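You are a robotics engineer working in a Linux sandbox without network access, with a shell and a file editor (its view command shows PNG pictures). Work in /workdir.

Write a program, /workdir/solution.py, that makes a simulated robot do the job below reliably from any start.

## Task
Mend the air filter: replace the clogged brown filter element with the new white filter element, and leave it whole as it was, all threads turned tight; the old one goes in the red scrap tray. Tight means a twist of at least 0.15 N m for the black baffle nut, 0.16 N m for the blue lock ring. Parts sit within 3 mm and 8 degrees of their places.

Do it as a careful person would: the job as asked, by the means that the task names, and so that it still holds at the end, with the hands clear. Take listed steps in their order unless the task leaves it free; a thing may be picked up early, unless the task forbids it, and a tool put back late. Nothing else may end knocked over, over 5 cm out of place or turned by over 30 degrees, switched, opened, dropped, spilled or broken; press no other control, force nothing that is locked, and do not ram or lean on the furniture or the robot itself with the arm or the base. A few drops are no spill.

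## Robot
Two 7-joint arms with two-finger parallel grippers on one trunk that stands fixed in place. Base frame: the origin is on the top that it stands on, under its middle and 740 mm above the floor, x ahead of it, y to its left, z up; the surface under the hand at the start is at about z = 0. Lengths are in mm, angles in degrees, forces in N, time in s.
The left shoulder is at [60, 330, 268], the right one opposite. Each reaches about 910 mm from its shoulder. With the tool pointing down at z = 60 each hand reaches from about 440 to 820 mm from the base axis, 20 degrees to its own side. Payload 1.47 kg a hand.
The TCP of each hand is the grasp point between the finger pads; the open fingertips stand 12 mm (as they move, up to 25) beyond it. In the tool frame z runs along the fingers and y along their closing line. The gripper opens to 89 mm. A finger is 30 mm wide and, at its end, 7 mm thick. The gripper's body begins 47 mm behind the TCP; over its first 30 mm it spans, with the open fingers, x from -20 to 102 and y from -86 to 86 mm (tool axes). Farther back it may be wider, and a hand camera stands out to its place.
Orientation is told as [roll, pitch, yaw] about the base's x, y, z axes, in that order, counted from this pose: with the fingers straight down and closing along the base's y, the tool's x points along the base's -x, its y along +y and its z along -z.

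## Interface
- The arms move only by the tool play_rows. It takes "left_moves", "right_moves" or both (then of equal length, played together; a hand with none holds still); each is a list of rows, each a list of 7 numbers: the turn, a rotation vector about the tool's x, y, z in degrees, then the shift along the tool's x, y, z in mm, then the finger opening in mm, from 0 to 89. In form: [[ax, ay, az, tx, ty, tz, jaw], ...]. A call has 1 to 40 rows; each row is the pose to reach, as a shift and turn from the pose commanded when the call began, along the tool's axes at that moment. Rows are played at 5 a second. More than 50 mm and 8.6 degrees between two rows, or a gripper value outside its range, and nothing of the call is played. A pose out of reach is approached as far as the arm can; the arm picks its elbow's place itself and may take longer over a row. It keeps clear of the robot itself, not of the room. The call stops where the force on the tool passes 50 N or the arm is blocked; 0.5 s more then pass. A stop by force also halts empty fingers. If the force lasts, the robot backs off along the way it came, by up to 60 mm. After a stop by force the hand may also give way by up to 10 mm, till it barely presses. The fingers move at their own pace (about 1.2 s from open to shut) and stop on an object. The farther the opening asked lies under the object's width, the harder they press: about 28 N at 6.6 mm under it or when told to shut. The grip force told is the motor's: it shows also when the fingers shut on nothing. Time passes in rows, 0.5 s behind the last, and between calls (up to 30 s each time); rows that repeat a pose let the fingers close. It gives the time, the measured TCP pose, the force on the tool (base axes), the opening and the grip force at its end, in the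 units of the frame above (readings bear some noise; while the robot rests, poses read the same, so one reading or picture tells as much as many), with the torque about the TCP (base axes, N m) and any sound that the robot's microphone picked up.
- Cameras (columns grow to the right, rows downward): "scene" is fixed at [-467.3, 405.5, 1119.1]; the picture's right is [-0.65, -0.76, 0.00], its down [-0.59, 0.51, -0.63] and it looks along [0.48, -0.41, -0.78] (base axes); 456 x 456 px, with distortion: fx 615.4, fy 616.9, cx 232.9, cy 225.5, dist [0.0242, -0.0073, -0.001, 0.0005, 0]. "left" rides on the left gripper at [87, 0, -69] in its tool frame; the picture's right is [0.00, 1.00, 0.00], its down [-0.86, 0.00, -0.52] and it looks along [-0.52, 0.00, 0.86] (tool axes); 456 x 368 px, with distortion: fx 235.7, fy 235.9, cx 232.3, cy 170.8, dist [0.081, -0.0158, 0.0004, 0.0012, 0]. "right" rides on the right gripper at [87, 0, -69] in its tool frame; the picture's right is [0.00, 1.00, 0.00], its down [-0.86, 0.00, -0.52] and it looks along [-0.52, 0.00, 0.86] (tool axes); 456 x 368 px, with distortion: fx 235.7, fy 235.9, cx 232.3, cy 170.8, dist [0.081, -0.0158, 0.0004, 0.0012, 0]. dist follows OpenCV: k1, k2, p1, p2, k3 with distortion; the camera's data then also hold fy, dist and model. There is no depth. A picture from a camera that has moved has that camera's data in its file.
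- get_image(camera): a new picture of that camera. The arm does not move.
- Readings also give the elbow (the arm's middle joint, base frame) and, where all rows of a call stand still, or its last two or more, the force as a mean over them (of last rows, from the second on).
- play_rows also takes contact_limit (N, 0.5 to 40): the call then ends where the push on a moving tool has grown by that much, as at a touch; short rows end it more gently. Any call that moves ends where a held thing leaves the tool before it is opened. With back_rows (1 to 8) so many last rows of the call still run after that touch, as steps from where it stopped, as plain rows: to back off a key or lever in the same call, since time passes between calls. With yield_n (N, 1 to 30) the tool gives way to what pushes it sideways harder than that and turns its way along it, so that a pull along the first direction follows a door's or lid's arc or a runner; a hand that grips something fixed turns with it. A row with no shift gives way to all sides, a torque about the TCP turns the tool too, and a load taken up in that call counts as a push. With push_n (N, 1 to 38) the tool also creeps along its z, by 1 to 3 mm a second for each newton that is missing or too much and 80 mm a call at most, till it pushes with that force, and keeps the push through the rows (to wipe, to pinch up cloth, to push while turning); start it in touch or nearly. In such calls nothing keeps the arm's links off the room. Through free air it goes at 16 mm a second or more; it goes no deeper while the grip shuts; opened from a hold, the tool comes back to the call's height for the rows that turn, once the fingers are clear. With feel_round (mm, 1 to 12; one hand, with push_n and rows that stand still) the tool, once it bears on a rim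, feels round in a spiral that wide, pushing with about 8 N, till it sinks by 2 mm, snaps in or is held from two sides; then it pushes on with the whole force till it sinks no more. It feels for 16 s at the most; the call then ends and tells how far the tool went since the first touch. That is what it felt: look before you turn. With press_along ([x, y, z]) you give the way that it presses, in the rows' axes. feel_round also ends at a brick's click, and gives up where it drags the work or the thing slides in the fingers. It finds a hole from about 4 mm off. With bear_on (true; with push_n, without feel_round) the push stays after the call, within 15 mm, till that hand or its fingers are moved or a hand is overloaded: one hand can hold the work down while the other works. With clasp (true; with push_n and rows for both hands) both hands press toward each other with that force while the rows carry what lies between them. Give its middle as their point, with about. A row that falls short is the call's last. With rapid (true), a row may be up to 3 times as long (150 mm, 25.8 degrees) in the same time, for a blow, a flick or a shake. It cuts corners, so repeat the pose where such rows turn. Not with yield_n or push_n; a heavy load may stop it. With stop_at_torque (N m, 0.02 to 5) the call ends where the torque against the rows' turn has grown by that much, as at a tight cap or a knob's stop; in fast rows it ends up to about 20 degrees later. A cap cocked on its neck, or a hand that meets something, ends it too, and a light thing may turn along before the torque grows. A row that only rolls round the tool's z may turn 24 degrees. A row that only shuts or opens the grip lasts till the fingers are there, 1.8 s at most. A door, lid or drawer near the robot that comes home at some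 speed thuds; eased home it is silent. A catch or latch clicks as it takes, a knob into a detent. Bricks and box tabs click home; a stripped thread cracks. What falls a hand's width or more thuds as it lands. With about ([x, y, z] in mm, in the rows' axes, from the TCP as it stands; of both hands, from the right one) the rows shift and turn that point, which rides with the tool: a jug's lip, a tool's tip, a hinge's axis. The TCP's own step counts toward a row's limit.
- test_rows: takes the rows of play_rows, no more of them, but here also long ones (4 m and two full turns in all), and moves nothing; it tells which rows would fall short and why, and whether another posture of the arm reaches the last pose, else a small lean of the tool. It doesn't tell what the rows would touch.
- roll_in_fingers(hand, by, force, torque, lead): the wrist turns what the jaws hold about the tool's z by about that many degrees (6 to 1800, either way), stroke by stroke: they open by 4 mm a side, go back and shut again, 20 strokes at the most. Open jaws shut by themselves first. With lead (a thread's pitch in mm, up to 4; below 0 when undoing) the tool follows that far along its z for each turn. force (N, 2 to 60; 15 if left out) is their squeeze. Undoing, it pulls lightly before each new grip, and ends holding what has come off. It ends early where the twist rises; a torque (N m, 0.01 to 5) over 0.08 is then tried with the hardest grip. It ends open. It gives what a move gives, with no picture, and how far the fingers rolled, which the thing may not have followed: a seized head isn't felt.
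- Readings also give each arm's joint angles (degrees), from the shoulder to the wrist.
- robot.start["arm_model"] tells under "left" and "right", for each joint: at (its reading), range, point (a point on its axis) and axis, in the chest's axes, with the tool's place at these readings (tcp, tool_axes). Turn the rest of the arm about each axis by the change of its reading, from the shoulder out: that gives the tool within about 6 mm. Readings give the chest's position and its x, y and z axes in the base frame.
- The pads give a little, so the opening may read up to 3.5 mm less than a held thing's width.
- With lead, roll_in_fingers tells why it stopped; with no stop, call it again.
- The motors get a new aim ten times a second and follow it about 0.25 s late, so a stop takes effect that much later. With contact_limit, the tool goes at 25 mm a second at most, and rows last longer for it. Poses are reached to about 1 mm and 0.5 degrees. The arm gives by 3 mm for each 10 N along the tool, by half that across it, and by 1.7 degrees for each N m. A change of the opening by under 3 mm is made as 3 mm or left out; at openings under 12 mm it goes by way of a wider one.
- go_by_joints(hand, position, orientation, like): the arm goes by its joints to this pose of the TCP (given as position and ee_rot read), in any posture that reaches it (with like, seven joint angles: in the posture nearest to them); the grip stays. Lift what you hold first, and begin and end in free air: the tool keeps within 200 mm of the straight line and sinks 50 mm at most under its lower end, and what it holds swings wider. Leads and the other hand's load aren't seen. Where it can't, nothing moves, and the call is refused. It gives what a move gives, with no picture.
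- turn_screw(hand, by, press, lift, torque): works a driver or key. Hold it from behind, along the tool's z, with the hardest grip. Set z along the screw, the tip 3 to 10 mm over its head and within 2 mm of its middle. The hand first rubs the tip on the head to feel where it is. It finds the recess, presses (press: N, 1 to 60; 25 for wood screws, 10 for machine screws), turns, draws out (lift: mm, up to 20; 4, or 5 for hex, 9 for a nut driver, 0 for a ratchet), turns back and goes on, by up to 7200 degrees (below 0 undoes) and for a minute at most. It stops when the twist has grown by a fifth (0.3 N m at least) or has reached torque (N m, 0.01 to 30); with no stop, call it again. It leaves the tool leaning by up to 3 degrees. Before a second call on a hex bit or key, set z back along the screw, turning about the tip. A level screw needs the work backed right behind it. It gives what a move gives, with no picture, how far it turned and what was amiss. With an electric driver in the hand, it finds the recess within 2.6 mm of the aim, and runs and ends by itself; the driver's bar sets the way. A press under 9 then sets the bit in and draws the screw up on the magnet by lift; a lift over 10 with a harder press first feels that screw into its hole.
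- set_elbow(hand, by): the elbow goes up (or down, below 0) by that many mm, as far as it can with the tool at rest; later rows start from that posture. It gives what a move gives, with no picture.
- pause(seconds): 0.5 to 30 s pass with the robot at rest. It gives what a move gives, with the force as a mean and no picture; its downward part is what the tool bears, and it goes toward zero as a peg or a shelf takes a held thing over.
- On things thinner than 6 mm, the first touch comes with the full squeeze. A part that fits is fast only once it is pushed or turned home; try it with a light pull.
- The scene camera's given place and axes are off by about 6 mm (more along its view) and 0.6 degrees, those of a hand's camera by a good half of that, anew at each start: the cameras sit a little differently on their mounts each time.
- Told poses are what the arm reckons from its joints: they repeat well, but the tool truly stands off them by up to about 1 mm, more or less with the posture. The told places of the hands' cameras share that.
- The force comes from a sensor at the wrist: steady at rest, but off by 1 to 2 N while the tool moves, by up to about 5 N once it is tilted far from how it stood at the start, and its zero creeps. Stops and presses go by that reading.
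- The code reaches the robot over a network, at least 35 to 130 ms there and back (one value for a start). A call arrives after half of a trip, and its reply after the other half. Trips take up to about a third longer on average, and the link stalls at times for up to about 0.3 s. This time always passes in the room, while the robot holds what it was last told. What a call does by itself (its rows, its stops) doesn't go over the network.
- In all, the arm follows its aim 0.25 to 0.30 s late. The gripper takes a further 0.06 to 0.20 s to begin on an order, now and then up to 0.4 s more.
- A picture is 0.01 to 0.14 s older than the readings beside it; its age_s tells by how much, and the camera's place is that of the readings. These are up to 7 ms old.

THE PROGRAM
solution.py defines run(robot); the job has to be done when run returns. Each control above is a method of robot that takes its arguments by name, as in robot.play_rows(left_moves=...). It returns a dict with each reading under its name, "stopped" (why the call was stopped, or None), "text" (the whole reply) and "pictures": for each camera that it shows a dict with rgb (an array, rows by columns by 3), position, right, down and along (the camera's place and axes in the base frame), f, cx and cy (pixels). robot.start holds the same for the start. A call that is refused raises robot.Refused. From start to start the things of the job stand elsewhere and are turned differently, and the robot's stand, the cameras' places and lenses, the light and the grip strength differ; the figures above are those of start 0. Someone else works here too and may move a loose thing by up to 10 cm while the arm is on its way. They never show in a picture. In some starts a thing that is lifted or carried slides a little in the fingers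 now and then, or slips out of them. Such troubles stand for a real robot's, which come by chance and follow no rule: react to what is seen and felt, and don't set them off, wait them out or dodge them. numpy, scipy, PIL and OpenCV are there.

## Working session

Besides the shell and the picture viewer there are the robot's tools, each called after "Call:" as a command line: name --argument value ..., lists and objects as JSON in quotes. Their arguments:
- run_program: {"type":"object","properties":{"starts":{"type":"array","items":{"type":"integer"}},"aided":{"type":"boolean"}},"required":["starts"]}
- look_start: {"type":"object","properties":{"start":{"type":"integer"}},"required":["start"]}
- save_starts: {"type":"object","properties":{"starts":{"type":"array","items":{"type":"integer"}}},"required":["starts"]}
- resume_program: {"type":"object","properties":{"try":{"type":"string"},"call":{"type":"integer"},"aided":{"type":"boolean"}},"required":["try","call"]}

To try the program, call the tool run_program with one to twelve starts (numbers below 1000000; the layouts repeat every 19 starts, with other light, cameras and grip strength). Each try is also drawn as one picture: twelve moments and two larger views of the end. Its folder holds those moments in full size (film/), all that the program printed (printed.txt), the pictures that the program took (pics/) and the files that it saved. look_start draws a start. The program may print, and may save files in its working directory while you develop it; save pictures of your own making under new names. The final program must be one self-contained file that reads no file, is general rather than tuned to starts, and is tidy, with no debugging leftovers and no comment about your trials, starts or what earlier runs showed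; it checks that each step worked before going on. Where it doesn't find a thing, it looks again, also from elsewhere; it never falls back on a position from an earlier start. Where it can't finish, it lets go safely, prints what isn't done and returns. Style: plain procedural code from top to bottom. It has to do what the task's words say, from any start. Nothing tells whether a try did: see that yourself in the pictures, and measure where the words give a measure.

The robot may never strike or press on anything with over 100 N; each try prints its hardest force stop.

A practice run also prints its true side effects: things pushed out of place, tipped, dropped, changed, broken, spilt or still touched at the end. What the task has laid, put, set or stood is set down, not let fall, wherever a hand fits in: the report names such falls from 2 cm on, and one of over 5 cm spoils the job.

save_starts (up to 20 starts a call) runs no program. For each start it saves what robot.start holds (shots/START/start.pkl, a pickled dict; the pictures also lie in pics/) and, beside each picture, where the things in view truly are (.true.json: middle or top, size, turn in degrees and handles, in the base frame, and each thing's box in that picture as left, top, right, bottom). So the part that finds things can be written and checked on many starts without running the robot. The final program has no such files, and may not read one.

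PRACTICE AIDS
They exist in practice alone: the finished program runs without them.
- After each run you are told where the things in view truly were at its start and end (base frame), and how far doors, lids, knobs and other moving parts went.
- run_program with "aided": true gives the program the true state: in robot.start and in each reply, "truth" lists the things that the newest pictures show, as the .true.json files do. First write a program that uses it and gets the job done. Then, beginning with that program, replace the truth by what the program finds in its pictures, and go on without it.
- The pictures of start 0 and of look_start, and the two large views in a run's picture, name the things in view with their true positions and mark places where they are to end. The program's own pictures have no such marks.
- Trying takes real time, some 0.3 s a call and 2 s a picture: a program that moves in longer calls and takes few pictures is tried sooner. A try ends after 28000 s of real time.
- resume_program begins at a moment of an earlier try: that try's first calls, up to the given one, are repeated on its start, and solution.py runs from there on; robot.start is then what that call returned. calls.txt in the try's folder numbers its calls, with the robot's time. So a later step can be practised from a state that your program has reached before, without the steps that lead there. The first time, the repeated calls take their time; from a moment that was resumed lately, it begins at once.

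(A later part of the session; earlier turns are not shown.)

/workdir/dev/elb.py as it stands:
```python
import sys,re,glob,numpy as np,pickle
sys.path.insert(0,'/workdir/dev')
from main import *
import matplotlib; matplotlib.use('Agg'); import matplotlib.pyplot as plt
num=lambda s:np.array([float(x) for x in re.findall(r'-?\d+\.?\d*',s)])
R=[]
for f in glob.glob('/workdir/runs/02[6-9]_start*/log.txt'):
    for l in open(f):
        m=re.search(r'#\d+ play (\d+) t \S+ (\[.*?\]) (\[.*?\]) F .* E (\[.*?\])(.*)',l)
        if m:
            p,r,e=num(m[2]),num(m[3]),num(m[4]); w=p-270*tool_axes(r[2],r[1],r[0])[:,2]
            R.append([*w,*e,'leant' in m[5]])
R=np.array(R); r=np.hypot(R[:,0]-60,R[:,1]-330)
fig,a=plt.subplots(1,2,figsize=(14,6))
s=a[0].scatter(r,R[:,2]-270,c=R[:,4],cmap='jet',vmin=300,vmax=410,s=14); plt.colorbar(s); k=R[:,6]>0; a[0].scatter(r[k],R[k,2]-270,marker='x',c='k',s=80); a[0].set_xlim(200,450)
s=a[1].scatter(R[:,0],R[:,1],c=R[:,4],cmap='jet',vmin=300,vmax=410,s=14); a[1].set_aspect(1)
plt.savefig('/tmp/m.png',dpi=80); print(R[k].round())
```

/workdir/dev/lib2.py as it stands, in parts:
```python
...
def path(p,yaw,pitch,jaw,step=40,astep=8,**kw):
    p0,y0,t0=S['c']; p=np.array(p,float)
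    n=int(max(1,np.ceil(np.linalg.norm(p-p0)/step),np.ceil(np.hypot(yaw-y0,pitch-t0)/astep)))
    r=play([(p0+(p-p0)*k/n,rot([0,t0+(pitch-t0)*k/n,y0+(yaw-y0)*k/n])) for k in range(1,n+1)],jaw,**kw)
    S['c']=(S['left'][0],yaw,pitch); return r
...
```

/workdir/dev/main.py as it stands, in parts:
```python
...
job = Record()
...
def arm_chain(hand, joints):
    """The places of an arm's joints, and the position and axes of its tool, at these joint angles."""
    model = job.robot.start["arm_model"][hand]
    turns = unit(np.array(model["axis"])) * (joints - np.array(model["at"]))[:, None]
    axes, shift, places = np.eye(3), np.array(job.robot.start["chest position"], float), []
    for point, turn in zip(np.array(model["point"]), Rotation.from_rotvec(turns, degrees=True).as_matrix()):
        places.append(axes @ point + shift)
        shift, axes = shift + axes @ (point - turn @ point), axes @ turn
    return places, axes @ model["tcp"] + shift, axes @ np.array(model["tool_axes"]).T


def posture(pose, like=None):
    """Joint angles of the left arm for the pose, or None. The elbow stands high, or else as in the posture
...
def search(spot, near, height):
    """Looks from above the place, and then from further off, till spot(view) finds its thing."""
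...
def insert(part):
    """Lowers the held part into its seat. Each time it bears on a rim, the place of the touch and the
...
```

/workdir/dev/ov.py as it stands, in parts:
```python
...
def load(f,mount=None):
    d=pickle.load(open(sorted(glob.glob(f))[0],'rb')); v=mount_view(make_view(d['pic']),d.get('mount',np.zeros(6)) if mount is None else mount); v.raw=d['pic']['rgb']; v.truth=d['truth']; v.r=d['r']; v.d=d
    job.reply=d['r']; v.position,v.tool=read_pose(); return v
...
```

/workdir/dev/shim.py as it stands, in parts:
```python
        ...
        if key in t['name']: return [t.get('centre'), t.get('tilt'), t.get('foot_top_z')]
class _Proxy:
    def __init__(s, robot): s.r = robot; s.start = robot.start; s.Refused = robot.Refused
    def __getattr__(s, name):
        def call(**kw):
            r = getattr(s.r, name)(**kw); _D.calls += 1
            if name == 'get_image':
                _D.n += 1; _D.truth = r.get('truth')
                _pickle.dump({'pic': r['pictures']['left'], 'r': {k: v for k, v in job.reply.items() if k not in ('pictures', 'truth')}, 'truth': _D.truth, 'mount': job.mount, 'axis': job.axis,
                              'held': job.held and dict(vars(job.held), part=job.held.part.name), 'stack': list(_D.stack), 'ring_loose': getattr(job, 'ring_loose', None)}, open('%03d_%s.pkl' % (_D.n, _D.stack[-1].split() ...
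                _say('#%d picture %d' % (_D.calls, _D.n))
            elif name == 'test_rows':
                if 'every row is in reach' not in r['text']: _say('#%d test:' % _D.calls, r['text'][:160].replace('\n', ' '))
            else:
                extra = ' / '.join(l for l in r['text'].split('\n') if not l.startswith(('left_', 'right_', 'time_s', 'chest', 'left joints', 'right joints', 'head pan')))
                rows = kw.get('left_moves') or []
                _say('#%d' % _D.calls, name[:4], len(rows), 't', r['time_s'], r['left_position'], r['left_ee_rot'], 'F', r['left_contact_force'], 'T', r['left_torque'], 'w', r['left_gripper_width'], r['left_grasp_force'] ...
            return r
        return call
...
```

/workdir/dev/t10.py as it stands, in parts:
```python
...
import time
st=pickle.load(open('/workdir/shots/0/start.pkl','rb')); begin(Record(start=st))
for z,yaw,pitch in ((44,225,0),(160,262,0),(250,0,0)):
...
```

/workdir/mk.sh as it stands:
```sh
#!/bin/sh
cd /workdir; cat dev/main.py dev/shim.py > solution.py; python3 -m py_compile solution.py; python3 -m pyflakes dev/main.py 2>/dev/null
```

```bash
cd /workdir && sed -i '/matplotlib/d; /^fig,a/d; /^s=a/d; /^plt/d' dev/elb.py && cat >> dev/elb.py <<'EOF'
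z=R[:,2]-270
print('max elbow y by wrist radius (rows) and z (cols)')
zs=[0,50,80,110,140,170,210,260,500]
print('   ',zs)
for r0 in range(200,460,20):
    print(r0,[ (int(R[k,4].max()) if (k:=(r>=r0)&(r<r0+20)&(z>=a)&(z<b)).any() else '   ') for a,b in zip(zs,zs[1:])])
print(R[R[:,6]>0].round())
EOF
python3 dev/elb.py; grep -n 'insert filter bowl' runs/029_start19/log.txt | head -2; awk '/> insert filter bowl/{c++} c==1' runs/029_start19/log.txt | grep -E 'play|go_b' | head -36 | cut -c1-250
```

```text
max elbow y by wrist radius (rows) and z (cols)
    [0, 50, 80, 110, 140, 170, 210, 260, 500]
200 [326, 332, 339, '   ', 342, '   ', '   ', '   ']
220 [369, 383, 403, 409, 430, 341, '   ', '   ']
240 [354, 368, 321, 343, 421, 339, '   ', '   ']
260 [330, 345, 348, 347, 395, 370, 377, 342]
280 [314, 315, 324, 334, 339, 344, 350, '   ']
300 [309, 310, 320, 325, 329, '   ', '   ', '   ']
320 [290, 310, 306, 336, 343, 339, 338, '   ']
340 [295, 303, 310, 325, 339, 344, 357, '   ']
360 ['   ', 300, 308, 321, 324, 338, 341, '   ']
380 [295, 301, 311, 300, 330, '   ', 323, 337]
400 [287, 300, 301, 310, 317, 320, 332, '   ']
420 [287, 292, 302, 294, 300, 301, 324, 306]
440 [270, 289, 292, 282, 301, 302, 283, 308]
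[[ 169.  127.  411. -143.  403.  473.    1.]
 [ 166.  129.  368. -114.  403.  498.    1.]
 [ 165.  128.  384. -124.  409.  489.    1.]]
622:  > insert filter bowl
719:  > insert filter bowl
      #438 play 6 t 802.3 [260.6, 169.1, 188.0] [0.0, -0.1, -134.9] F [0.0, 1.2, -0.6] T [-0.16, 0.01, 0.01] w 38.0 24.3 E [-124.1, 339.9, 502.1] 
      #439 go_b 0 t 803.4 [230.3, 95.6, 187.8] [0.1, 0.1, -134.9] F [0.5, 1.1, -0.7] T [-0.15, 0.08, 0.01] w 38.0 24.5 E [-119.9, 328.1, 504.9] 
      #440 go_b 0 t 804.6 [199.8, 23.3, 188.1] [0.1, 0.1, -134.9] F [0.3, 1.0, -0.5] T [-0.13, 0.07, 0.0] w 38.0 24.3 E [-80.9, 326.8, 530.0] 
      #441 go_b 0 t 805.7 [170.0, -49.5, 187.7] [-0.2, 0.1, -134.8] F [0.3, 1.3, -0.8] T [-0.2, 0.07, 0.0] w 38.0 24.4 E [-20.0, 308.1, 554.0] 
      #442 go_b 0 t 807.0 [139.7, -122.0, 188.3] [0.2, 0.0, -135.0] F [0.3, 1.2, -0.7] T [-0.16, 0.06, 0.0] w 38.0 24.2 E [74.0, 277.2, 560.9] 
      #443 play 1 t 807.8 [139.7, -121.0, 179.7] [0.1, 0.1, -134.9] F [0.1, 1.1, -0.6] T [-0.16, 0.03, 0.01] w 38.0 25.0 E [80.1, 276.0, 560.0] 
    #445 play 1 t 808.8 [140.1, -120.8, 178.4] [0.2, 0.1, -135.0] F [0.0, 1.2, -0.7] T [-0.16, 0.02, 0.01] w 38.0 24.7 E [79.9, 275.0, 560.0] 
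    #446 play 40 t 812.2 [139.9, -121.5, 164.7] [0.2, 0.1, -135.0] F [0.4, 1.2, -0.4] T [-0.11, 0.0, 0.01] w 38.0 24.6 E [94.1, 271.0, 558.0] stopped in row 14 (left hand): the force on the tool changed by as much as was asked; the commanded pose now
    #448 play 2 t 813.3 [140.2, -121.3, 171.2] [-0.5, 0.0, -135.0] F [0.3, 1.1, -0.6] T [-0.16, 0.06, 0.01] w 38.0 24.4 E [90.7, 272.0, 558.1] 
    #449 play 1 t 814.1 [141.1, -120.7, 169.9] [-0.1, -0.3, -135.0] F [0.1, 1.1, -0.7] T [-0.16, 0.05, 0.01] w 38.0 24.1 E [88.0, 273.0, 559.0] 
    #450 play 40 t 816.3 [140.9, -120.7, 163.8] [-0.1, -0.1, -135.0] F [0.3, 1.5, -0.9] T [-0.12, 0.0, 0.01] w 38.0 24.5 E [93.9, 270.9, 557.8] stopped in row 8 (left hand): the force on the tool changed by as much as was asked; the commanded pose no
    #452 play 2 t 817.4 [140.5, -120.7, 170.3] [0.0, -0.2, -135.0] F [-0.1, 1.1, -0.6] T [-0.14, 0.02, 0.01] w 38.0 24.3 E [87.9, 273.1, 558.9] 
    #453 play 1 t 818.2 [138.9, -119.7, 169.1] [0.0, -0.1, -135.0] F [0.0, 1.4, -0.6] T [-0.18, 0.03, 0.01] w 38.0 24.7 E [87.0, 273.0, 559.2] 
    #454 play 40 t 820.2 [139.7, -120.5, 164.4] [0.0, 0.2, -134.9] F [1.3, 1.7, 0.4] T [-0.1, -0.02, 0.0] w 38.0 24.3 E [94.1, 271.0, 558.0] stopped in row 7 (left hand): the force on the tool changed by as much as was asked; the commanded pose now l
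    #456 play 2 t 821.3 [139.4, -120.4, 170.7] [0.0, 0.0, -134.9] F [0.0, 1.2, -0.7] T [-0.16, 0.02, 0.01] w 38.0 25.2 E [87.1, 272.9, 559.0] 
    #457 play 1 t 822.1 [141.7, -119.8, 169.4] [-0.1, 0.1, -134.9] F [0.1, 1.2, -0.8] T [-0.16, 0.04, 0.01] w 38.0 24.4 E [87.9, 272.9, 559.1] 
    #458 play 40 t 830.7 [141.1, -120.6, 122.2] [-0.1, 0.1, -134.9] F [0.1, 1.2, -0.7] T [-0.16, 0.04, 0.01] w 38.0 24.4 E [127.1, 256.8, 549.2] 
    #459 play 13 t 831.9 [141.3, -120.1, 120.7] [-0.1, 0.1, -134.9] F [0.1, 1.5, -0.2] T [-0.14, 0.02, 0.01] w 38.0 24.1 E [128.1, 256.1, 548.1] stopped in row 4 (left hand): the force on the tool changed by as much as was asked; the commanded pose n
    #461 play 2 t 833.0 [141.0, -120.0, 126.6] [0.0, 0.1, -134.9] F [0.3, 1.3, -0.7] T [-0.17, 0.07, 0.01] w 38.0 24.0 E [122.9, 259.1, 550.0] 
    #462 play 1 t 833.8 [141.2, -121.0, 125.9] [0.2, -0.1, -135.5] F [-1.0, 3.8, -0.5] T [-0.11, 0.1, 0.01] w 38.0 25.3 E [124.0, 257.9, 550.0] 
    #463 play 17 t 835.6 [141.3, -121.1, 121.5] [0.0, 0.0, -135.1] F [0.1, 2.2, 0.1] T [-0.13, 0.07, 0.01] w 38.0 24.2 E [128.0, 256.1, 548.0] stopped in row 6 (left hand): the force on the tool changed by as much as was asked; the commanded pose now
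    #465 play 2 t 836.7 [141.9, -120.9, 126.9] [-0.1, 0.1, -135.1] F [-1.2, 3.8, -1.3] T [-0.11, 0.04, 0.01] w 38.0 24.8 E [124.0, 258.0, 550.1] 
    #466 play 1 t 837.5 [141.9, -121.1, 126.4] [-0.4, 0.3, -135.1] F [-1.4, 6.4, 0.8] T [0.01, 0.07, -0.01] w 38.0 23.9 E [126.0, 257.1, 549.0] 
    #467 play 17 t 839.2 [141.8, -120.9, 121.5] [-0.3, 0.1, -135.1] F [-0.9, 5.0, 0.8] T [-0.06, 0.11, -0.01] w 38.0 24.8 E [129.0, 254.9, 547.7] stopped in row 6 (left hand): the force on the tool changed by as much as was asked; the commanded pose 
    #469 play 2 t 840.3 [141.8, -120.8, 126.8] [0.3, -0.2, -135.1] F [-1.6, 5.8, -2.2] T [-0.06, 0.07, -0.01] w 38.0 24.4 E [122.0, 259.0, 550.1] 
    #470 play 1 t 841.1 [141.7, -121.0, 125.7] [-0.1, 0.1, -135.2] F [-2.6, 10.4, 1.1] T [0.07, 0.1, -0.03] w 38.0 24.6 E [124.9, 257.0, 549.1] 
    #471 play 17 t 842.4 [141.8, -121.1, 123.4] [-0.6, 0.4, -134.8] F [-0.3, 3.2, -0.4] T [-0.15, 0.07, 0.01] w 38.0 24.8 E [128.9, 254.9, 548.0] stopped in row 3 (left hand): the force on the tool changed by as much as was asked; the commanded pose 
    #473 play 2 t 843.5 [141.7, -120.8, 129.4] [-0.1, 0.2, -134.8] F [-0.2, 1.6, -0.9] T [-0.16, 0.03, 0.01] w 38.0 24.5 E [122.0, 259.1, 550.0] 
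    #474 play 1 t 844.2 [141.5, -121.1, 127.7] [-0.2, 0.3, -134.9] F [-1.2, 5.5, -0.7] T [-0.05, 0.08, 0.0] w 38.0 24.5 E [123.8, 257.0, 550.1] 
    #475 play 19 t 845.3 [141.8, -121.1, 127.2] [-0.1, 0.3, -134.9] F [-0.8, 3.9, -1.0] T [-0.11, 0.07, 0.0] w 38.0 24.8 E [123.8, 257.0, 550.1] stopped in row 3 (left hand): the force on the tool changed by as much as was asked; the commanded pose n
    #477 play 2 t 846.4 [141.7, -120.7, 131.2] [0.0, 0.0, -135.0] F [-1.8, 6.4, -2.2] T [-0.01, 0.1, 0.0] w 38.0 24.5 E [119.2, 260.0, 551.0] 
    #478 play 1 t 847.2 [141.7, -121.1, 130.8] [-0.4, 0.3, -135.1] F [-2.3, 11.6, 1.4] T [0.23, 0.14, -0.03] w 38.0 24.7 E [122.0, 258.0, 550.1] 
    #479 play 21 t 848.4 [141.3, -121.1, 128.9] [-0.3, 0.4, -135.3] F [-0.3, 2.7, -0.5] T [-0.08, 0.07, 0.0] w 38.0 24.5 E [123.0, 258.0, 549.9] stopped in row 3 (left hand): the force on the tool changed by as much as was asked; the commanded pose n
    #481 play 2 t 849.5 [141.3, -121.0, 135.5] [-0.2, 0.4, -135.3] F [0.0, 1.5, -0.9] T [-0.13, 0.04, 0.01] w 38.0 24.4 E [118.2, 259.9, 552.0] 
    #482 play 1 t 850.4 [141.6, -121.1, 134.1] [-0.1, 0.3, -134.9] F [-0.3, 5.6, -0.6] T [0.0, 0.07, -0.01] w 38.0 24.1 E [118.1, 260.1, 551.0] 
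    #483 play 25 t 853.5 [141.4, -121.0, 121.7] [-0.2, 0.2, -134.9] F [-0.5, 4.5, 1.0] T [-0.02, 0.09, 0.01] w 38.0 24.6 E [127.1, 255.0, 548.1] stopped in row 13 (left hand): the force on the tool changed by as much as was asked; the commanded pose 
```

```bash
cd /workdir && cat > dev/t11.py <<'EOF'
import sys,pickle,time
sys.path.insert(0,'/workdir/dev')
import main
from main import *
np.set_printoptions(precision=1,suppress=True,linewidth=200)
job.robot=Record(start=pickle.load(open('/workdir/shots/12/start.pkl','rb')))
import scipy.optimize as so
last=[None]
def ls(*a,**k):
    last[0]=so.least_squares(*a,**k); return last[0]
main.least_squares=ls
for p in [(140,64,28,225,0),(140,64,138,225,0),(140,65,28,225,0),(140,65,138,225,0),(140,64,28,150,0),(140,64,138,150,0),(167,128,44,120,-15),(167,128,154,120,-15)]:
    r=posture(np.array(p,float)); f=last[0]
    print(p,r is not None,f.nfev,f.x,arm_chain('left',f.x)[0][3],np.abs(f.fun[:12]).max().round(2),f.fun[12:])
EOF
python3 dev/t11.py; grep -B3 -A12 'free_spot baffle' runs/029_start12/log.txt | cut -c1-200 | head -40; grep -B22 'fit_standing new element (None' runs/029_start9/log.txt | sed -n '/> pick_up new/,$p' | head -30 | cut -c1-200
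```

```text
(140, 64, 28, 225, 0) True 9 [ 63.8  -9.4  10.8 167.8   4.8  21.5 115. ] [ 52.4 323.  565.3] 0.0 [ 0.   0.   0.   0.   0.   0.   0.   0.   0.8 -0.3]
(140, 64, 138, 225, 0) True 21 [ 16.  -54.2  55.9 158.1  46.4  68.2  80.4] [-163.9  348.9  463. ] 0.42 [ 0.   0.   0.   0.   0.   0.   0.   3.   0.2 -7.4]
(140, 65, 28, 225, 0) True 9 [ 64.1  -9.6  10.5 168.    4.7  21.5 115. ] [ 52.3 324.  565.3] 0.0 [ 0.   0.   0.   0.   0.   0.   0.   0.   0.8 -0.3]
(140, 65, 138, 225, 0) True 21 [ 15.8 -54.7  56.  158.2  46.6  68.6  80.1] [-165.6  348.7  461.1] 0.42 [ 0.   0.   0.   0.   0.   0.   0.   3.   0.2 -7.4]
(140, 64, 28, 150, 0) True 9 [ 63.7  -9.4  10.8 167.8   4.8  21.5  40. ] [ 52.4 323.  565.3] 0.0 [ 0.   0.   0.   0.   0.   0.   0.   0.   0.8 -0.3]
(140, 64, 138, 150, 0) True 23 [ 16.  -54.2  55.9 158.1  46.3  68.1   5.4] [-163.8  349.   463.2] 0.42 [ 0.   0.   0.   0.   0.   0.   0.   3.   0.2 -7.4]
(167, 128, 44, 120, -15) True 8 [ 40.3 -13.7  23.3 163.9   8.6  44.1  -4.7] [ 29.4 328.8 563.9] 0.06 [ 0.   0.   0.   0.   0.   0.   0.   0.5  0.5 -0.9]
(167, 128, 154, 120, -15) True 18 [ 16.2 -41.5  42.8 154.8  24.3  75.8 -22.3] [-108.8  341.9  512.7] 0.27 [ 0.   0.   0.   0.   0.   0.   0.   2.1  0.2 -5.1]
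    < seen_slide baffle nut -0.21 TRUTH [[190.0, -170.0, 101.0], 0, [94.0, 109.0]] held [ 0.27  0.   27.2 ] 0.0 foot [ 190.56 -170.34   94.2 ]
    #232 play 2 t 461.0 [190.9, -170.5, 131.8] [0.3, 0.1, -134.9] F [0.3, -0.1, -0.7] T [0.01, 0.06, 0.0] w 29.6 27.8 E [104.2, 209.9, 536.9] 
  > set_aside baffle nut
    > free_spot baffle nut
    < free_spot baffle nut ([140.  65.   0.], 225.00) 
    > travel [139.81  64.81 127.2  225.     0.  ]
      #233 play 1 t 461.9 [190.7, -170.3, 142.9] [0.2, 0.1, -134.9] F [0.5, -0.1, -0.7] T [0.0, 0.08, 0.0] w 29.6 27.4 E [102.2, 214.0, 539.1] 
      #234 go_b 0 t 463.2 [178.3, -111.9, 142.1] [-0.1, -0.2, -134.9] F [0.3, -0.1, -0.8] T [0.01, 0.06, 0.0] w 29.6 26.9 E [87.0, 262.0, 557.0] 
      #235 go_b 0 t 464.4 [165.2, -52.0, 141.8] [0.1, 0.0, -135.2] F [0.7, -0.2, -0.6] T [0.02, 0.1, 0.01] w 29.6 27.4 E [38.0, 307.0, 564.0] 
      #236 go_b 0 t 465.5 [158.5, -22.8, 142.5] [0.1, 0.0, -135.2] F [0.3, -0.2, -0.7] T [0.03, 0.04, 0.0] w 29.6 27.1 E [-12.9, 322.0, 555.9] 
      #237 go_b 0 t 466.6 [152.8, 6.0, 142.4] [0.1, -0.1, -135.2] F [0.4, -0.3, -0.3] T [0.04, 0.07, 0.0] w 29.6 27.3 E [-79.1, 328.0, 531.1] 
      #238 go_b 0 t 467.9 [139.9, 64.8, 141.9] [-0.1, 0.0, -134.8] F [0.4, -0.2, -0.5] T [0.03, 0.06, 0.0] w 29.6 27.0 E [-171.0, 347.0, 455.1] 
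      #239 play 1 t 468.8 [139.6, 64.8, 127.3] [-0.1, 0.0, -134.8] F [0.2, -0.1, -0.3] T [0.0, 0.04, 0.0] w 29.6 27.2 E [-167.8, 343.9, 458.9] 
    > lower_onto [140.  65.   0.] 225.00
      #240 play 6 t 470.9 [140.2, 64.7, 47.2] [-0.2, 0.0, -134.8] F [0.1, -0.3, -0.9] T [0.01, 0.03, 0.0] w 29.6 27.5 E [-97.9, 312.1, 519.9] 
      > seen_slide
        #241 picture 17
  > pick_up new element
    > hover_over new element
      > grip_pose new element [232.02  57.88   0.  ]
      < grip_pose new element [232.02  57.88  44.   225.     0.  ] 
      #265 play 1 t 474.6 [264.3, 209.4, 81.6] [0.0, 0.0, -134.8] F [0.2, 0.2, -0.1] T [-0.02, 0.0, -0.01] w 44.4 0.1 E [-78.9, 325.2, 530.8] 
      > travel [232.02  57.88  78.   225.     0.  ]
        #266 play 3 t 475.9 [263.9, 209.6, 141.4] [0.1, 0.0, -134.9] F [0.1, 0.4, -0.4] T [-0.05, 0.01, 0.0] w 44.4 0.1 E [-125.0, 332.8, 501.0] 
        #267 go_b 0 t 477.1 [247.9, 133.5, 141.1] [0.0, 0.2, -134.8] F [0.1, 0.3, 0.0] T [-0.04, 0.0, 0.0] w 44.4 0.0 E [-107.2, 325.9, 515.1] 
        #268 go_b 0 t 478.2 [231.9, 57.6, 141.1] [-0.1, 0.2, -135.1] F [0.2, 0.4, -0.1] T [-0.06, 0.02, -0.01] w 44.4 0.1 E [-38.9, 335.0, 549.0] 
        #269 play 4 t 479.7 [231.4, 57.8, 78.1] [-0.2, 0.1, -135.1] F [0.2, 0.6, -0.1] T [-0.08, 0.02, 0.0] w 44.4 0.1 E [10.0, 310.2, 561.0] 
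      #270 picture 23
      > fit_standing view23 new element [232.02  57.88   0.  ] 16
      < fit_standing new element (None, 0.09) TRUTH [[179.0, 116.0, 18.0], 0, [0.0, 36.0]]
      > find_again new element
        > search <lambda> [232.02  57.88   0.  ] 260
          > travel [232.02  57.88 260.   195.     0.  ]
            #271 play 4 t 481.2 [231.6, 57.4, 141.4] [0.0, 0.0, -135.1] F [0.0, 0.4, -0.1] T [-0.05, -0.01, 0.0] w 44.4 0.0 E [-40.1, 335.0, 548.0] 
            #272 go_b 0 t 482.7 [231.8, 57.7, 260.1] [0.2, -0.2, -165.0] F [0.4, 0.5, -0.5] T [-0.06, 0.05, 0.0] w 44.4 0.0 E [-89.0, 339.0, 525.0] 
          #273 picture 24
          > spot_part view24 new element 0 [232.02  57.88   0.  ] 400
            > fit_standing view24 new element [164.2  126.67   0.  ] 7
            < fit_standing new element ([165.72 126.54   0.  ], 0.69) TRUTH [[167.0, 128.0, 18.0], 0, [0.0, 36.0]]
            > fit_standing view24 new element [  73.81 -248.45    0.  ] 7
            < fit_standing new element (None, 0.23) TRUTH [[167.0, 128.0, 18.0], 0, [0.0, 36.0]]
            > fit_standing view24 new element [-18.75 308.78   0.  ] 7
            < fit_standing new element (None, 0.32) TRUTH [[167.0, 128.0, 18.0], 0, [0.0, 36.0]]
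            > fit_standing view24 new element [ 93.34 307.05   0.  ] 7
            < fit_standing new element (None, 0.17) TRUTH [[167.0, 128.0, 18.0], 0, [0.0, 36.0]]
            > fit_standing view24 new element [ 130.19 -279.5     0.  ] 7
            < fit_standing new element (None, 0.26) TRUTH [[167.0, 128.0, 18.0], 0, [0.0, 36.0]]
```

```bash
cd /workdir && grep -l 'left the tool' runs/*/log.txt runs/*/printed.txt runs/*/calls.txt 2>/dev/null; for f in $(grep -l 'left the tool' runs/*/log.txt); do echo $f; grep -B8 -A3 'left the tool' $f | cut -c1-260; done; ls runs | wc -l; ls runs | tr '\n' ' '; grep -E 'fit_standing new|spot_part new|see_grip new' runs/027_start12/log.txt | cut -c1-200
```

```text
runs/027_start12/log.txt
runs/013_start0/printed.txt
runs/027_start12/log.txt
    #329 play 1 t 583.1 [177.4, -55.6, 43.9] [0.0, -0.1, 134.7] F [0.1, -0.1, -0.3] T [-0.01, 0.03, 0.0] w 24.1 27.1 
    > see_grip
      #330 picture 27
    < see_grip new element ([ 1.26  0.35 42.83], 0.05, 0.52) TRUTH [[177.0, -54.0, 18.0], 0, [0.0, 36.0]] held [ 0.19  0.   43.9 ] 0.0 foot [177.48 -55.68  -0.  ]
    #331 play 3 t 584.5 [177.3, -55.2, 58.2] [0.0, -0.1, 134.7] F [0.2, -0.2, -0.8] T [0.02, 0.05, -0.01] w 24.1 26.7 
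  > insert new element
    > travel [ 190.7  -171.23  154.9   225.      0.  ]
      #332 play 5 t 586.2 [178.0, -55.7, 155.6] [0.1, 0.1, 134.8] F [0.4, -0.2, -1.1] T [0.01, 0.07, -0.01] w 24.1 26.8 
      #334 play 12 t 587.5 [180.0, -81.6, 155.2] [-0.2, 0.1, 155.4] F [-0.1, 0.1, -0.8] T [-0.02, 0.01, -0.01] w 16.8 0.1 heard: thud / stopped in row 3 (left hand): the held thing left the tool; the commanded pose is now the measured one
    ! travel the new element slipped out of the fingers
  ! insert the new element slipped out of the fingers
  > pick_up new element
74
002_start0 003_start0 004_start0 005_start0 006_start0 007_start0 008_start0 009_start0 010_start0 011_start0 012_start0 013_start0 014_start4 014_start6 014_start8 014_start9 015_start8 016_start8 017_start8 018_start8 019_start3 020_start3 021_start3 022_start19 022_start20 022_start21 022_start22 022_start23 022_start24 022_start25 022_start26 022_start27 022_start28 023_start29 023_start30 023_start31 023_start32 023_start33 023_start34 023_start35 023_start36 023_start37 024_start0 024_start3 025_start2 026_start2 027_start0 027_start1 027_start10 027_start11 027_start12 027_start3 027_start4 027_start5 027_start6 027_start7 027_start8 027_start9 028_start0 028_start1 028_start3 028_start5 029_start12 029_start13 029_start14 029_start15 029_start16 029_start17 029_start18 029_start19 029_start20 029_start7 029_start8 029_start9   < spot_part new element [172.98 -60.3    0.  ] TRUTH [[177.0, -54.0, 18.0], 0, [0.0, 36.0]]
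      < spot_part new element None TRUTH [[177.0, -54.0, 18.0], 0, [0.0, 36.0]]
          < spot_part new element [177.01 -55.46   0.  ] TRUTH [[177.0, -54.0, 18.0], 0, [0.0, 36.0]]
      < spot_part new element [177.41 -55.75  -0.  ] TRUTH [[177.0, -54.0, 18.0], 0, [0.0, 36.0]]
    < see_grip new element ([ 1.26  0.35 42.83], 0.05, 0.52) TRUTH [[177.0, -54.0, 18.0], 0, [0.0, 36.0]] held [ 0.19  0.   43.9 ] 0.0 foot [177.48 -55.68  -0.  ]
          < spot_part new element None TRUTH [[272.0, -118.0, 12.0], 90, [-5.0, 29.0]]
          < spot_part new element None TRUTH [[272.0, -118.0, 12.0], 90, [-5.0, 29.0]]
          < spot_part new element None TRUTH [[272.0, -118.0, 12.0], 90, [-5.0, 29.0]]
          < spot_part new element None TRUTH [[272.0, -118.0, 12.0], 90, [-5.0, 29.0]]
          < spot_part new element [ 272.8 -118.3    0. ] TRUTH [[272.0, -118.0, 12.0], 90, [-5.0, 29.0]]
      < spot_part new element None TRUTH [[272.0, -118.0, 12.0], 90, [-5.0, 29.0]]
          < spot_part new element None TRUTH [[272.0, -118.0, 12.0], 90, [-5.0, 29.0]]
          < spot_part new element [ 227.82 -224.78    0.  ] TRUTH [[272.0, -118.0, 12.0], 90, [-5.0, 29.0]]
      < spot_part new element None TRUTH [[272.0, -118.0, 12.0], 90, [-5.0, 29.0]]
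          < spot_part new element None TRUTH [[272.0, -118.0, 12.0], 90, [-5.0, 29.0]]
          < spot_part new element None TRUTH [[272.0, -118.0, 12.0], 90, [-5.0, 29.0]]
          < spot_part new element None TRUTH [[272.0, -118.0, 12.0], 90, [-5.0, 29.0]]
```

```bash
cd /workdir && cat > dev/slides.py <<'EOF'
import sys,re,glob,numpy as np
np.set_printoptions(precision=1,suppress=True,linewidth=200)
num=lambda s:np.array([float(x) for x in re.findall(r'-?\d+\.?\d*',s)])
for d in sorted(sum([glob.glob(f'/workdir/runs/{a}_start*') for a in sys.argv[1:]],[])):
    out=[]; hs=[]; tq=[]
    for l in open(d+'/log.txt'):
        m=re.search(r'< seen_slide (.*?) (-?[\d.]+) TRUTH (.*) held (.*) foot (\[.*\])',l)
        if m:
            f=num(m[5])
            if m[3]!='None':
                t=num(m[3]); e=np.array([t[0],t[1],t[4]])-f
                if abs(e).max()>1.6 or t[3]>1 or abs(float(m[2]))>1.2: out.append(f'{m[1][:8]} true-held {e} tilt {t[3]:.0f} seen {m[2]} z {f[2]:.0f}')
            elif abs(float(m[2]))>1.2: out.append(f'{m[1][:8]} seen {m[2]} z {f[2]:.0f}')
        if '< spot_part' in l and 'None TRUTH [[' in l: out.append('miss '+l.split('spot_part')[1].strip()[:70])
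        if 'left the tool' in l or 'leant' in l: out.append(l.strip()[:75])
        if '> find_again' in l or l.strip().startswith('! transfer'): out.append(l.strip()[:90])
        m=re.search(r'< seen_height (.*?) (-?[\d.]+|None) TRUTH',l)
        if m: hs.append(m[2])
    g=[num(l.split(' w ')[1])[1] for l in open(d+'/log.txt') if ' w 44.' in l or ' w 38.' in l]
    print(d.split('/')[-1],'grip',max(g+[0]),'heights',*hs); [print('    ',o) for o in out[:9]]
EOF
python3 dev/slides.py 028 029; for s in 15 17; do awk '/> tighten/{p=1} /< tighten/{p=0; print} p' runs/029_start$s/log.txt | grep -E 'stopped|tighten' | cut -c1-230; done
```

```text
028_start0 grip 27.7 heights 53.25 94.64 53.43 60.39
028_start1 grip 22.1 heights 53.15 94.39 53.73 61.66
028_start3 grip 27.8 heights 52.93 94.32 52.90 59.93
     > find_again baffle nut
028_start5 grip 17.7 heights 52.60 95.23 54.14 61.13
029_start12 grip 27.8 heights 52.33
     > find_again new element
     ! transfer the hand cannot get to [140.  64.  28.]
029_start13 grip 22.3 heights 53.34 94.53 52.72 60.71
029_start14 grip 22.3 heights 53.85 94.30 53.05 61.24
029_start15 grip 24.5 heights 53.50 94.82 51.85 60.48
     > find_again baffle nut
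029_start16 grip 20.1 heights 53.23 95.35 53.47 60.70
     clogged  true-held [1.3 1.3 0.1] tilt 1 seen 3.05 z 24
     filter b true-held [-0.9 -1.5 -3.3] tilt 1 seen 2.16 z 117
029_start17 grip 28.0 heights 53.59 95.11 52.21 60.73
     baffle n true-held [ 0.2 -0.4  2.2] tilt 0 seen -2.92 z 95
     baffle n true-held [ 0.3  0.2 -3. ] tilt 0 seen 2.49 z 97
     bowl gua true-held [ -0.7  -0.2 -16.1] tilt 0 seen 14.45 z 160
029_start18 grip 27.9 heights 53.59 94.57 52.93 60.55
029_start19 grip 27.9 heights 52.49 94.65 53.98 60.52
     filter b true-held [-2.  -1.2 -1.1] tilt 1 seen -0.50 z 117
     filter b true-held [-0.8 -1.8 -1.7] tilt 1 seen 0.52 z 62
     filter b true-held [-1.6 -1.5 -2. ] tilt 0 seen 0.46 z 60
     filter b true-held [-1.6 -1.  -1.8] tilt 1 seen 0.17 z 61
     filter b true-held [-1.8 -1.5 -1.8] tilt 1 seen 0.23 z 68
     filter b true-held [-0.9 -0.8 -2. ] tilt 1 seen -0.02 z 102
029_start20 grip 27.9 heights 52.22 95.17 53.90 60.45
     filter b true-held [ 0.1  0.1 -1.8] tilt 0 seen 1.65 z 117
029_start7 grip 27.9 heights 51.60 93.81 52.97 59.10
     bowl gua true-held [ -0.3   0.4 -12.8] tilt 0 seen 11.97 z 20
029_start8 grip 24.9 heights 53.12 95.22 52.02 61.45
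029_start9 grip 20.4 heights
     > find_again new element
     #277 play 4 t 487.4 [167.2, 127.2, 141.5] [-0.2, -0.2, -134.8] F [0.1, 0.3,
     #287 play 5 t 499.2 [166.1, 128.1, 98.3] [0.1, -0.2, -105.1] F [0.1, 0.4, -
     #288 play 4 t 500.3 [164.5, 128.8, 114.2] [-0.1, 0.1, -105.3] F [0.1, 0.3, 
     ! transfer the arm was stopped (stopped in row 3 (left hand): the arm was blocked (forearm
> tighten baffle nut
  #426 play 31 t 816.8 [190.7, -219.8, 115.5] [0.1, 0.1, -149.9] F [0.3, -0.9, -1.5] T [-0.01, -0.24, -0.07] w 29.5 22.1 E [121.1, 169.0, 511.0] stopped in row 18 (left hand): the torque grew by the amount asked; the commanded pos
  #430 play 31 t 825.3 [190.5, -219.7, 115.6] [0.1, 0.2, -121.1] F [0.4, 0.6, -0.4] T [0.11, -0.07, -0.13] w 29.2 23.2 E [112.9, 167.1, 511.0] stopped in row 9 (left hand): the torque grew by the amount asked; the commanded pose i
< tighten  None TRUTH ring [[170.0, -70.0, 8.0], 0, [0.0, 16.0]] nut [[190.0, -220.0, 95.0], 0, [88.0, 102.0]]
> tighten lock ring
  #520 play 27 t 1006.3 [197.8, -221.5, 80.6] [0.5, 29.8, -9.1] F [0.7, -1.4, -1.4] T [0.12, 0.01, -0.02] w 57.1 21.7 E [220.0, 146.1, 439.0] stopped in row 27 (left hand): the torque grew by the amount asked; the commanded pose i
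  #524 play 27 t 1013.1 [193.2, -212.0, 80.3] [0.1, 30.1, 69.1] F [1.2, -0.7, -1.3] T [-0.06, -0.03, -0.12] w 58.0 28.7 E [156.1, 205.0, 521.0] stopped in row 2 (left hand): the torque grew by the amount asked; the commanded pose 
< tighten  None TRUTH ring [[190.0, -220.0, 61.0], 0, [53.0, 69.0]] nut [[190.0, -220.0, 95.0], 0, [88.0, 102.0]]
> tighten baffle nut
  #443 play 31 t 838.5 [140.1, -220.1, 115.7] [0.0, 0.1, -150.3] F [-0.3, 2.6, 1.6] T [-0.17, -0.16, -0.25] w 29.5 26.9 E [109.1, 170.9, 515.1] stopped in row 19 (left hand): the torque grew by the amount asked; the commanded pose
  #447 play 31 t 844.2 [139.5, -220.0, 115.4] [0.0, 0.1, -99.3] F [-0.3, 0.5, 0.5] T [-0.06, -0.05, -0.22] w 30.0 27.3 E [95.1, 169.1, 515.9] stopped in row 2 (left hand): the torque grew by the amount asked; the commanded pose is
< tighten  None TRUTH ring [[230.0, -100.0, 8.0], 0, [0.0, 16.0]] nut [[140.0, -220.0, 95.0], 0, [88.0, 102.0]]
> tighten lock ring
  #550 play 27 t 1036.1 [144.4, -213.9, 80.6] [0.1, 30.1, 52.6] F [-0.6, 0.1, -0.9] T [-0.2, -0.01, -0.14] w 58.0 27.7 E [174.2, 207.0, 514.0] stopped in row 7 (left hand): the torque grew by the amount asked; the commanded pose i
  #554 play 27 t 1041.3 [142.3, -213.0, 80.8] [0.1, 30.0, 68.7] F [-1.1, 1.0, -0.5] T [-0.28, -0.07, -0.2] w 57.5 27.4 E [148.9, 204.9, 522.9] stopped in row 2 (left hand): the torque grew by the amount asked; the commanded pose i
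< tighten  None TRUTH ring [[140.0, -220.0, 61.0], 0, [53.0, 69.0]] nut [[140.0, -220.0, 95.0], 0, [88.0, 102.0]]
```

```bash
cd /workdir && for d in runs/028_* runs/029_*; do echo -n "$d "; awk '/> tighten/{p=1} /< tighten/{p=0; printf " | "} p' $d/log.txt | grep -E 'stopped' | sed -E 's/.* T \[[^,]*,[^,]*, ([^]]*)\] w ([0-9.]+) ([0-9.]+).*stopped in row ([0-9]+).*/r\4 \1 (\3N) ;/' | tr '\n' ' '; echo; done; python3 - <<'EOF'
import pickle,glob
d=pickle.load(open(sorted(glob.glob('/workdir/runs/029_start15/*tighten*.pkl'))[0],'rb'))
for t in d['truth']: print(t)
EOF
grep -A14 '> hover_over baffle nut' runs/029_start15/log.txt | grep -E 'TRUTH' | cut -c1-200; grep -E 'let_go  \[|spot_part baffle|fit_standing baffle' runs/028_start3/log.txt | cut -c1-170
```

```text
runs/028_start0 r19 -0.16 (27.3N) ; r3 -0.2 (26.8N) ; r27 -0.18 (26.5N) ; r3 -0.3 (27.6N) ; 
runs/028_start1 r19 -0.22 (19.5N) ; r10 -0.08 (17.0N) ; r3 -0.35 (21.6N) ; r3 -0.34 (21.6N) ; 
runs/028_start3 r26 -0.08 (25.3N) ; r6 -0.15 (28.2N) ; r3 -0.16 (27.2N) ; r3 -0.17 (27.6N) ; 
runs/028_start5 r19 -0.14 (16.8N) ; r9 -0.21 (15.8N) ; r27 0.07 (16.9N) ; r2 -0.2 (21.1N) ; 
runs/029_start12 
runs/029_start13 r19 -0.13 (21.5N) ; r6 -0.23 (20.0N) ; r26 -0.22 (20.7N) ; r3 -0.09 (24.5N) ; 
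runs/029_start14 r20 -0.13 (21.6N) ; r3 -0.16 (24.8N) ; r3 -0.22 (21.9N) ; r3 -0.23 (24.9N) ; 
runs/029_start15 r18 -0.07 (22.1N) ; r9 -0.13 (23.2N) ; r27 -0.02 (21.7N) ; r2 -0.12 (28.7N) ; 
runs/029_start16 r20 -0.19 (17.7N) ; r10 -0.09 (16.1N) ; r3 -0.23 (21.5N) ; r3 -0.22 (22.6N) ; 
runs/029_start17 r19 -0.25 (26.9N) ; r2 -0.22 (27.3N) ; r7 -0.14 (27.7N) ; r2 -0.2 (27.4N) ; 
runs/029_start18 r20 -0.13 (26.9N) ; r3 -0.25 (27.0N) ; r3 -0.28 (27.6N) ; r3 -0.28 (27.4N) ; 
runs/029_start19 r19 -0.18 (27.2N) ; r10 -0.16 (25.2N) ; r2 -0.26 (27.3N) ; r3 -0.32 (26.7N) ; 
runs/029_start20 r19 -0.16 (21.6N) ; r10 -0.1 (25.9N) ; r26 -0.1 (23.8N) ; r7 -0.15 (24.9N) ; 
runs/029_start7 r20 -0.09 (27.6N) ; r11 -0.11 (25.8N) ; r2 -0.2 (27.2N) ; r3 -0.14 (27.2N) ; 
runs/029_start8 r21 -0.21 (21.7N) ; r3 -0.28 (27.6N) ; r3 -0.32 (27.3N) ; r3 -0.27 (27.9N) ; 
runs/029_start9 
{'name': 'new white filter element', 'centre': [189.0, -220.0, 70.0], 'size': [25.0, 24.0, 36.0], 'yaw': 89.0, 'tilt': 0, 'foot_top_z': [52.0, 88.0]}
{'name': 'clear filter bowl', 'centre': [306.0, -115.0, 43.0], 'size': [42.0, 42.0, 86.0], 'yaw': -50.0, 'tilt': 0, 'foot_top_z': [0.0, 86.0]}
{'name': 'grey bowl guard', 'centre': [171.0, -70.0, 29.0], 'size': [50.0, 49.0, 58.0], 'yaw': -90.0, 'tilt': 0, 'foot_top_z': [0.0, 58.0]}
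{'name': 'black baffle nut', 'centre': [190.0, -220.0, 95.0], 'size': [30.0, 30.0, 14.0], 'yaw': 135.0, 'tilt': 0, 'foot_top_z': [88.0, 102.0]}
{'name': 'blue lock ring', 'centre': [170.0, -70.0, 8.0], 'size': [58.0, 58.0, 16.0], 'yaw': -44.0, 'tilt': 0, 'foot_top_z': [0.0, 16.0]}
{'name': 'scrap', 'top': [411.0, 148.0, 4.0], 'size': [124.0, 94.0], 'yaw': -120.0}
{'name': 'leaflet', 'centre': [486.0, -172.0, 133.0], 'size': [420.0, 193.0, 265.0], 'yaw': -92.0, 'tilt': 0, 'foot_top_z': [0.0, 265.0]}
    < seen_slide baffle nut -0.44 TRUTH [[190.0, -220.0, 101.0], 0, [94.0, 109.0]] held [ 0.49 -0.   27.7 ] 0.0 foot [ 189.81 -219.66   94.2 ]
      < fit_standing baffle nut (None, 0.16) TRUTH [[159.0, -11.0, 7.0], 1, [0.0, 15.0]]
    < let_go  [275.22 -40.18   0.1 ] 
    < let_go  [425.02 139.62   0.2 ] 
    < let_go  [140.72  79.88   0.6 ] 
    < fit_standing baffle nut ([140.44  80.1    0.  ], 0.78) TRUTH [[140.0, 80.0, 7.0], 0, [0.0, 15.0]]
    < let_go  [280.02 118.32   4.2 ] 
    < let_go  [ 190.01 -169.48   50.63] 
      < fit_standing baffle nut (None, 0.13) TRUTH [[169.0, 128.0, 7.0], 0, [0.0, 15.0]]
            < fit_standing baffle nut ([177.54 141.7    0.  ], 0.85) TRUTH [[177.0, 141.0, 7.0], 0, [0.0, 15.0]]
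            < fit_standing baffle nut (None, 0.27) TRUTH [[177.0, 141.0, 7.0], 0, [0.0, 15.0]]
            < fit_standing baffle nut (None, 0.41) TRUTH [[177.0, 141.0, 7.0], 0, [0.0, 15.0]]
            < fit_standing baffle nut ([-54.76 131.12   0.  ], 0.43) TRUTH [[177.0, 141.0, 7.0], 0, [0.0, 15.0]]
            < fit_standing baffle nut ([ 177.57 -118.75    0.  ], 0.48) TRUTH [[177.0, 141.0, 7.0], 0, [0.0, 15.0]]
            < fit_standing baffle nut ([276.38 -67.9    0.  ], 0.48) TRUTH [[177.0, 141.0, 7.0], 0, [0.0, 15.0]]
          < spot_part baffle nut [177.54 141.7    0.  ] TRUTH [[177.0, 141.0, 7.0], 0, [0.0, 15.0]]
      < fit_standing baffle nut ([177.27 142.     0.  ], 0.76) TRUTH [[177.0, 141.0, 7.0], 0, [0.0, 15.0]]
    < let_go  [ 189.65 -170.15   93.  ] 
    < let_go  [ 190.69 -170.26   52.2 ] 
    < let_go  [ 190.64 -169.36   61.  ] 
```

```bash
cd /workdir && python3 - <<'EOF'
import pickle
d=pickle.load(open('shots/0/start.pkl','rb'))
s=open('dev/shim.py').read()
if '_MODEL' not in s:
    s=s.replace("class _Proxy:\n    def __init__(s, robot): s.r = robot; s.start = robot.start;","_MODEL = %r\nclass _Proxy:\n    def __init__(s, robot): s.r = robot; s.start = dict({'arm_model': _MODEL}, **robot.start);"%(d['arm_model'],))
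    open('dev/shim.py','w').write(s)
EOF
cat > mkexp.sh <<'EOF'
#!/bin/sh
cd /workdir; cat dev/main.py dev/shim.py $1 > solution.py; python3 -m py_compile solution.py
EOF
chmod +x mkexp.sh; awk '/> tighten baffle/{p=1} /< tighten/{p=0} p' runs/029_start16/log.txt | tail -14 | cut -c1-210; grep '< calibrate' runs/029_start16/log.txt;  awk '/> tighten lock/{p=1} /< tighten/{p=0} p' runs/029_start20/log.txt | tail -12 | cut -c1-210; grep '< calibrate' runs/029_start20/log.txt; sed -n '415,425p' runs/029_start16/calls.txt
```

```text
  #399 play 13 t 726.1 [189.5, -219.9, 115.1] [0.1, 0.0, -98.0] F [-0.6, -0.5, -0.5] T [0.08, -0.07, -0.01] w 40.9 0.1 E [105.9, 165.0, 512.0] 
  #400 play 1 t 727.4 [190.1, -219.7, 116.0] [0.2, 0.0, -98.1] F [0.9, -0.5, -0.3] T [0.04, -0.06, 0.01] w 29.5 20.7 E [106.0, 165.8, 512.0] 
  #401 play 13 t 730.6 [190.3, -219.8, 115.7] [0.2, 0.1, 169.8] F [0.4, 0.2, -0.4] T [0.01, -0.01, -0.03] w 29.5 20.4 E [133.2, 172.1, 509.0] 
  #402 play 1 t 731.8 [190.3, -219.8, 115.7] [0.2, 0.1, 169.9] F [0.1, -0.1, -0.5] T [0.02, 0.01, 0.0] w 40.0 0.1 E [132.9, 171.0, 508.9] 
  #403 play 13 t 735.0 [190.3, -219.7, 115.6] [-0.1, -0.1, -98.0] F [-0.8, 0.0, -0.3] T [0.01, -0.11, 0.0] w 40.0 0.1 E [107.1, 165.0, 510.9] 
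  #404 play 1 t 736.7 [190.2, -219.8, 115.5] [-0.1, 0.0, -98.1] F [-0.6, 0.2, -0.3] T [-0.01, -0.08, 0.0] w 29.5 18.5 E [107.1, 165.0, 510.9] 
  #405 play 31 t 742.7 [190.4, -219.9, 115.0] [0.0, 0.1, -155.2] F [0.1, 0.2, 0.0] T [0.03, -0.06, -0.19] w 29.5 17.7 E [123.1, 167.9, 510.0] stopped in row 20 (left hand): the torque grew by the amount asked; 
  #406 play 1 t 743.7 [190.4, -219.9, 114.9] [0.0, 0.1, -155.1] F [-0.2, -0.2, -0.2] T [0.03, -0.03, 0.0] w 40.3 0.1 E [123.1, 167.9, 510.0] 
  #407 play 8 t 745.9 [190.2, -220.2, 116.1] [-0.2, -0.1, -97.5] F [-0.6, -0.1, -0.5] T [0.01, -0.08, 0.0] w 40.3 0.0 E [106.9, 164.9, 511.1] 
  #408 play 1 t 747.2 [190.4, -220.3, 116.2] [-0.1, -0.1, -97.5] F [1.3, -0.4, -0.3] T [0.06, -0.03, 0.04] w 30.1 20.9 E [106.9, 164.9, 511.1] 
  #409 play 31 t 750.4 [190.3, -220.1, 115.7] [0.1, -0.1, -124.8] F [0.0, 1.5, 1.0] T [-0.07, -0.09, -0.09] w 29.2 16.1 E [114.0, 166.9, 511.0] stopped in row 10 (left hand): the torque grew by the amount asked
  #410 play 1 t 751.6 [190.2, -220.1, 115.6] [0.1, -0.1, -124.8] F [-0.2, 0.2, -0.4] T [-0.03, -0.04, 0.0] w 40.3 0.1 E [114.0, 166.9, 511.0] 
  #411 play 3 t 752.8 [190.5, -219.6, 154.3] [0.1, -0.1, -124.8] F [-0.3, -0.3, -0.6] T [0.05, -0.05, -0.01] w 40.3 0.0 E [110.1, 179.0, 520.2] 
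  #412 picture 33
< calibrate  None axis [ 189.99 -219.97    0.  ] mount [-1.14  0.55 -0.87 -0.12  0.04 -0.07] TRUTH [[190.0, -220.0, 61.0], 0, [53.0, 69.0]]
  #526 play 27 t 975.2 [197.8, -170.9, 81.1] [-0.1, 30.0, -10.1] F [0.1, 1.4, 3.7] T [-0.19, -0.02, 0.15] w 58.0 27.4 E [262.0, 202.0, 446.0] 
  #527 play 1 t 976.9 [197.7, -170.8, 81.0] [-0.2, 30.0, -10.1] F [-0.2, 1.2, -0.3] T [-0.16, -0.01, 0.11] w 68.0 0.1 E [262.0, 202.0, 446.0] 
  #528 play 11 t 979.7 [193.4, -162.2, 80.9] [0.0, 30.0, 70.1] F [0.4, 1.6, -0.3] T [-0.25, 0.02, 0.04] w 68.0 0.1 E [179.8, 251.1, 529.0] 
  #529 play 1 t 981.6 [193.3, -163.1, 81.2] [-0.2, 30.1, 70.1] F [2.0, -0.3, -0.6] T [-0.28, -0.04, 0.06] w 57.1 24.3 E [178.9, 250.1, 528.9] 
  #530 play 27 t 988.4 [197.3, -170.1, 80.5] [-0.1, 29.9, -4.6] F [1.2, -0.8, -0.1] T [-0.23, -0.01, -0.1] w 57.1 23.8 E [261.0, 211.0, 452.0] stopped in row 26 (left hand): the torque grew by the amount asked;
  #531 play 1 t 989.7 [197.3, -170.1, 80.5] [0.0, 29.9, -4.1] F [-0.1, 1.5, -0.5] T [-0.21, 0.02, 0.13] w 68.3 0.1 E [260.9, 210.9, 452.9] 
  #532 play 10 t 992.3 [193.2, -162.2, 80.5] [-0.1, 29.9, 70.6] F [0.1, 1.9, -0.2] T [-0.27, -0.02, 0.06] w 68.3 0.1 E [179.1, 250.0, 529.0] 
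  #533 play 1 t 993.7 [193.5, -162.3, 80.7] [-0.2, 29.9, 70.5] F [0.4, 1.3, -0.2] T [-0.25, -0.01, 0.26] w 58.0 27.3 E [179.1, 250.0, 529.0] 
  #534 play 27 t 996.1 [195.9, -162.4, 80.6] [0.1, 30.0, 54.6] F [0.7, 0.7, -0.1] T [-0.18, -0.06, -0.15] w 57.1 24.9 E [207.4, 258.0, 516.9] stopped in row 7 (left hand): the torque grew by the amount asked; t
  #535 play 1 t 997.4 [195.8, -162.4, 80.5] [0.1, 29.9, 55.1] F [-0.4, 1.7, 0.1] T [-0.23, -0.1, 0.13] w 68.3 0.1 E [206.0, 258.0, 517.0] 
  #536 play 7 t 999.5 [195.6, -162.2, 182.2] [-0.1, 30.0, 55.2] F [-0.6, 1.3, -0.3] T [-0.2, -0.09, 0.11] w 68.3 0.0 E [136.1, 293.0, 554.0] 
  #537 picture 44
< calibrate  None axis [ 190.66 -169.43    0.  ] mount [-1.32  1.66  0.96  0.03  0.24  0.06] TRUTH [[190.0, -170.0, 61.0], 0, [53.0, 69.0]]
415 756.5 s go_by_joints
416 757.5 s go_by_joints
417 758.5 s play_rows
418 758.6 s get_image
419 759.5 s play_rows
420 762.5 s play_rows
421 763.6 s play_rows
422 763.7 s get_image
423 764.9 s play_rows
424 766.7 s play_rows
425 767.8 s go_by_joints
```

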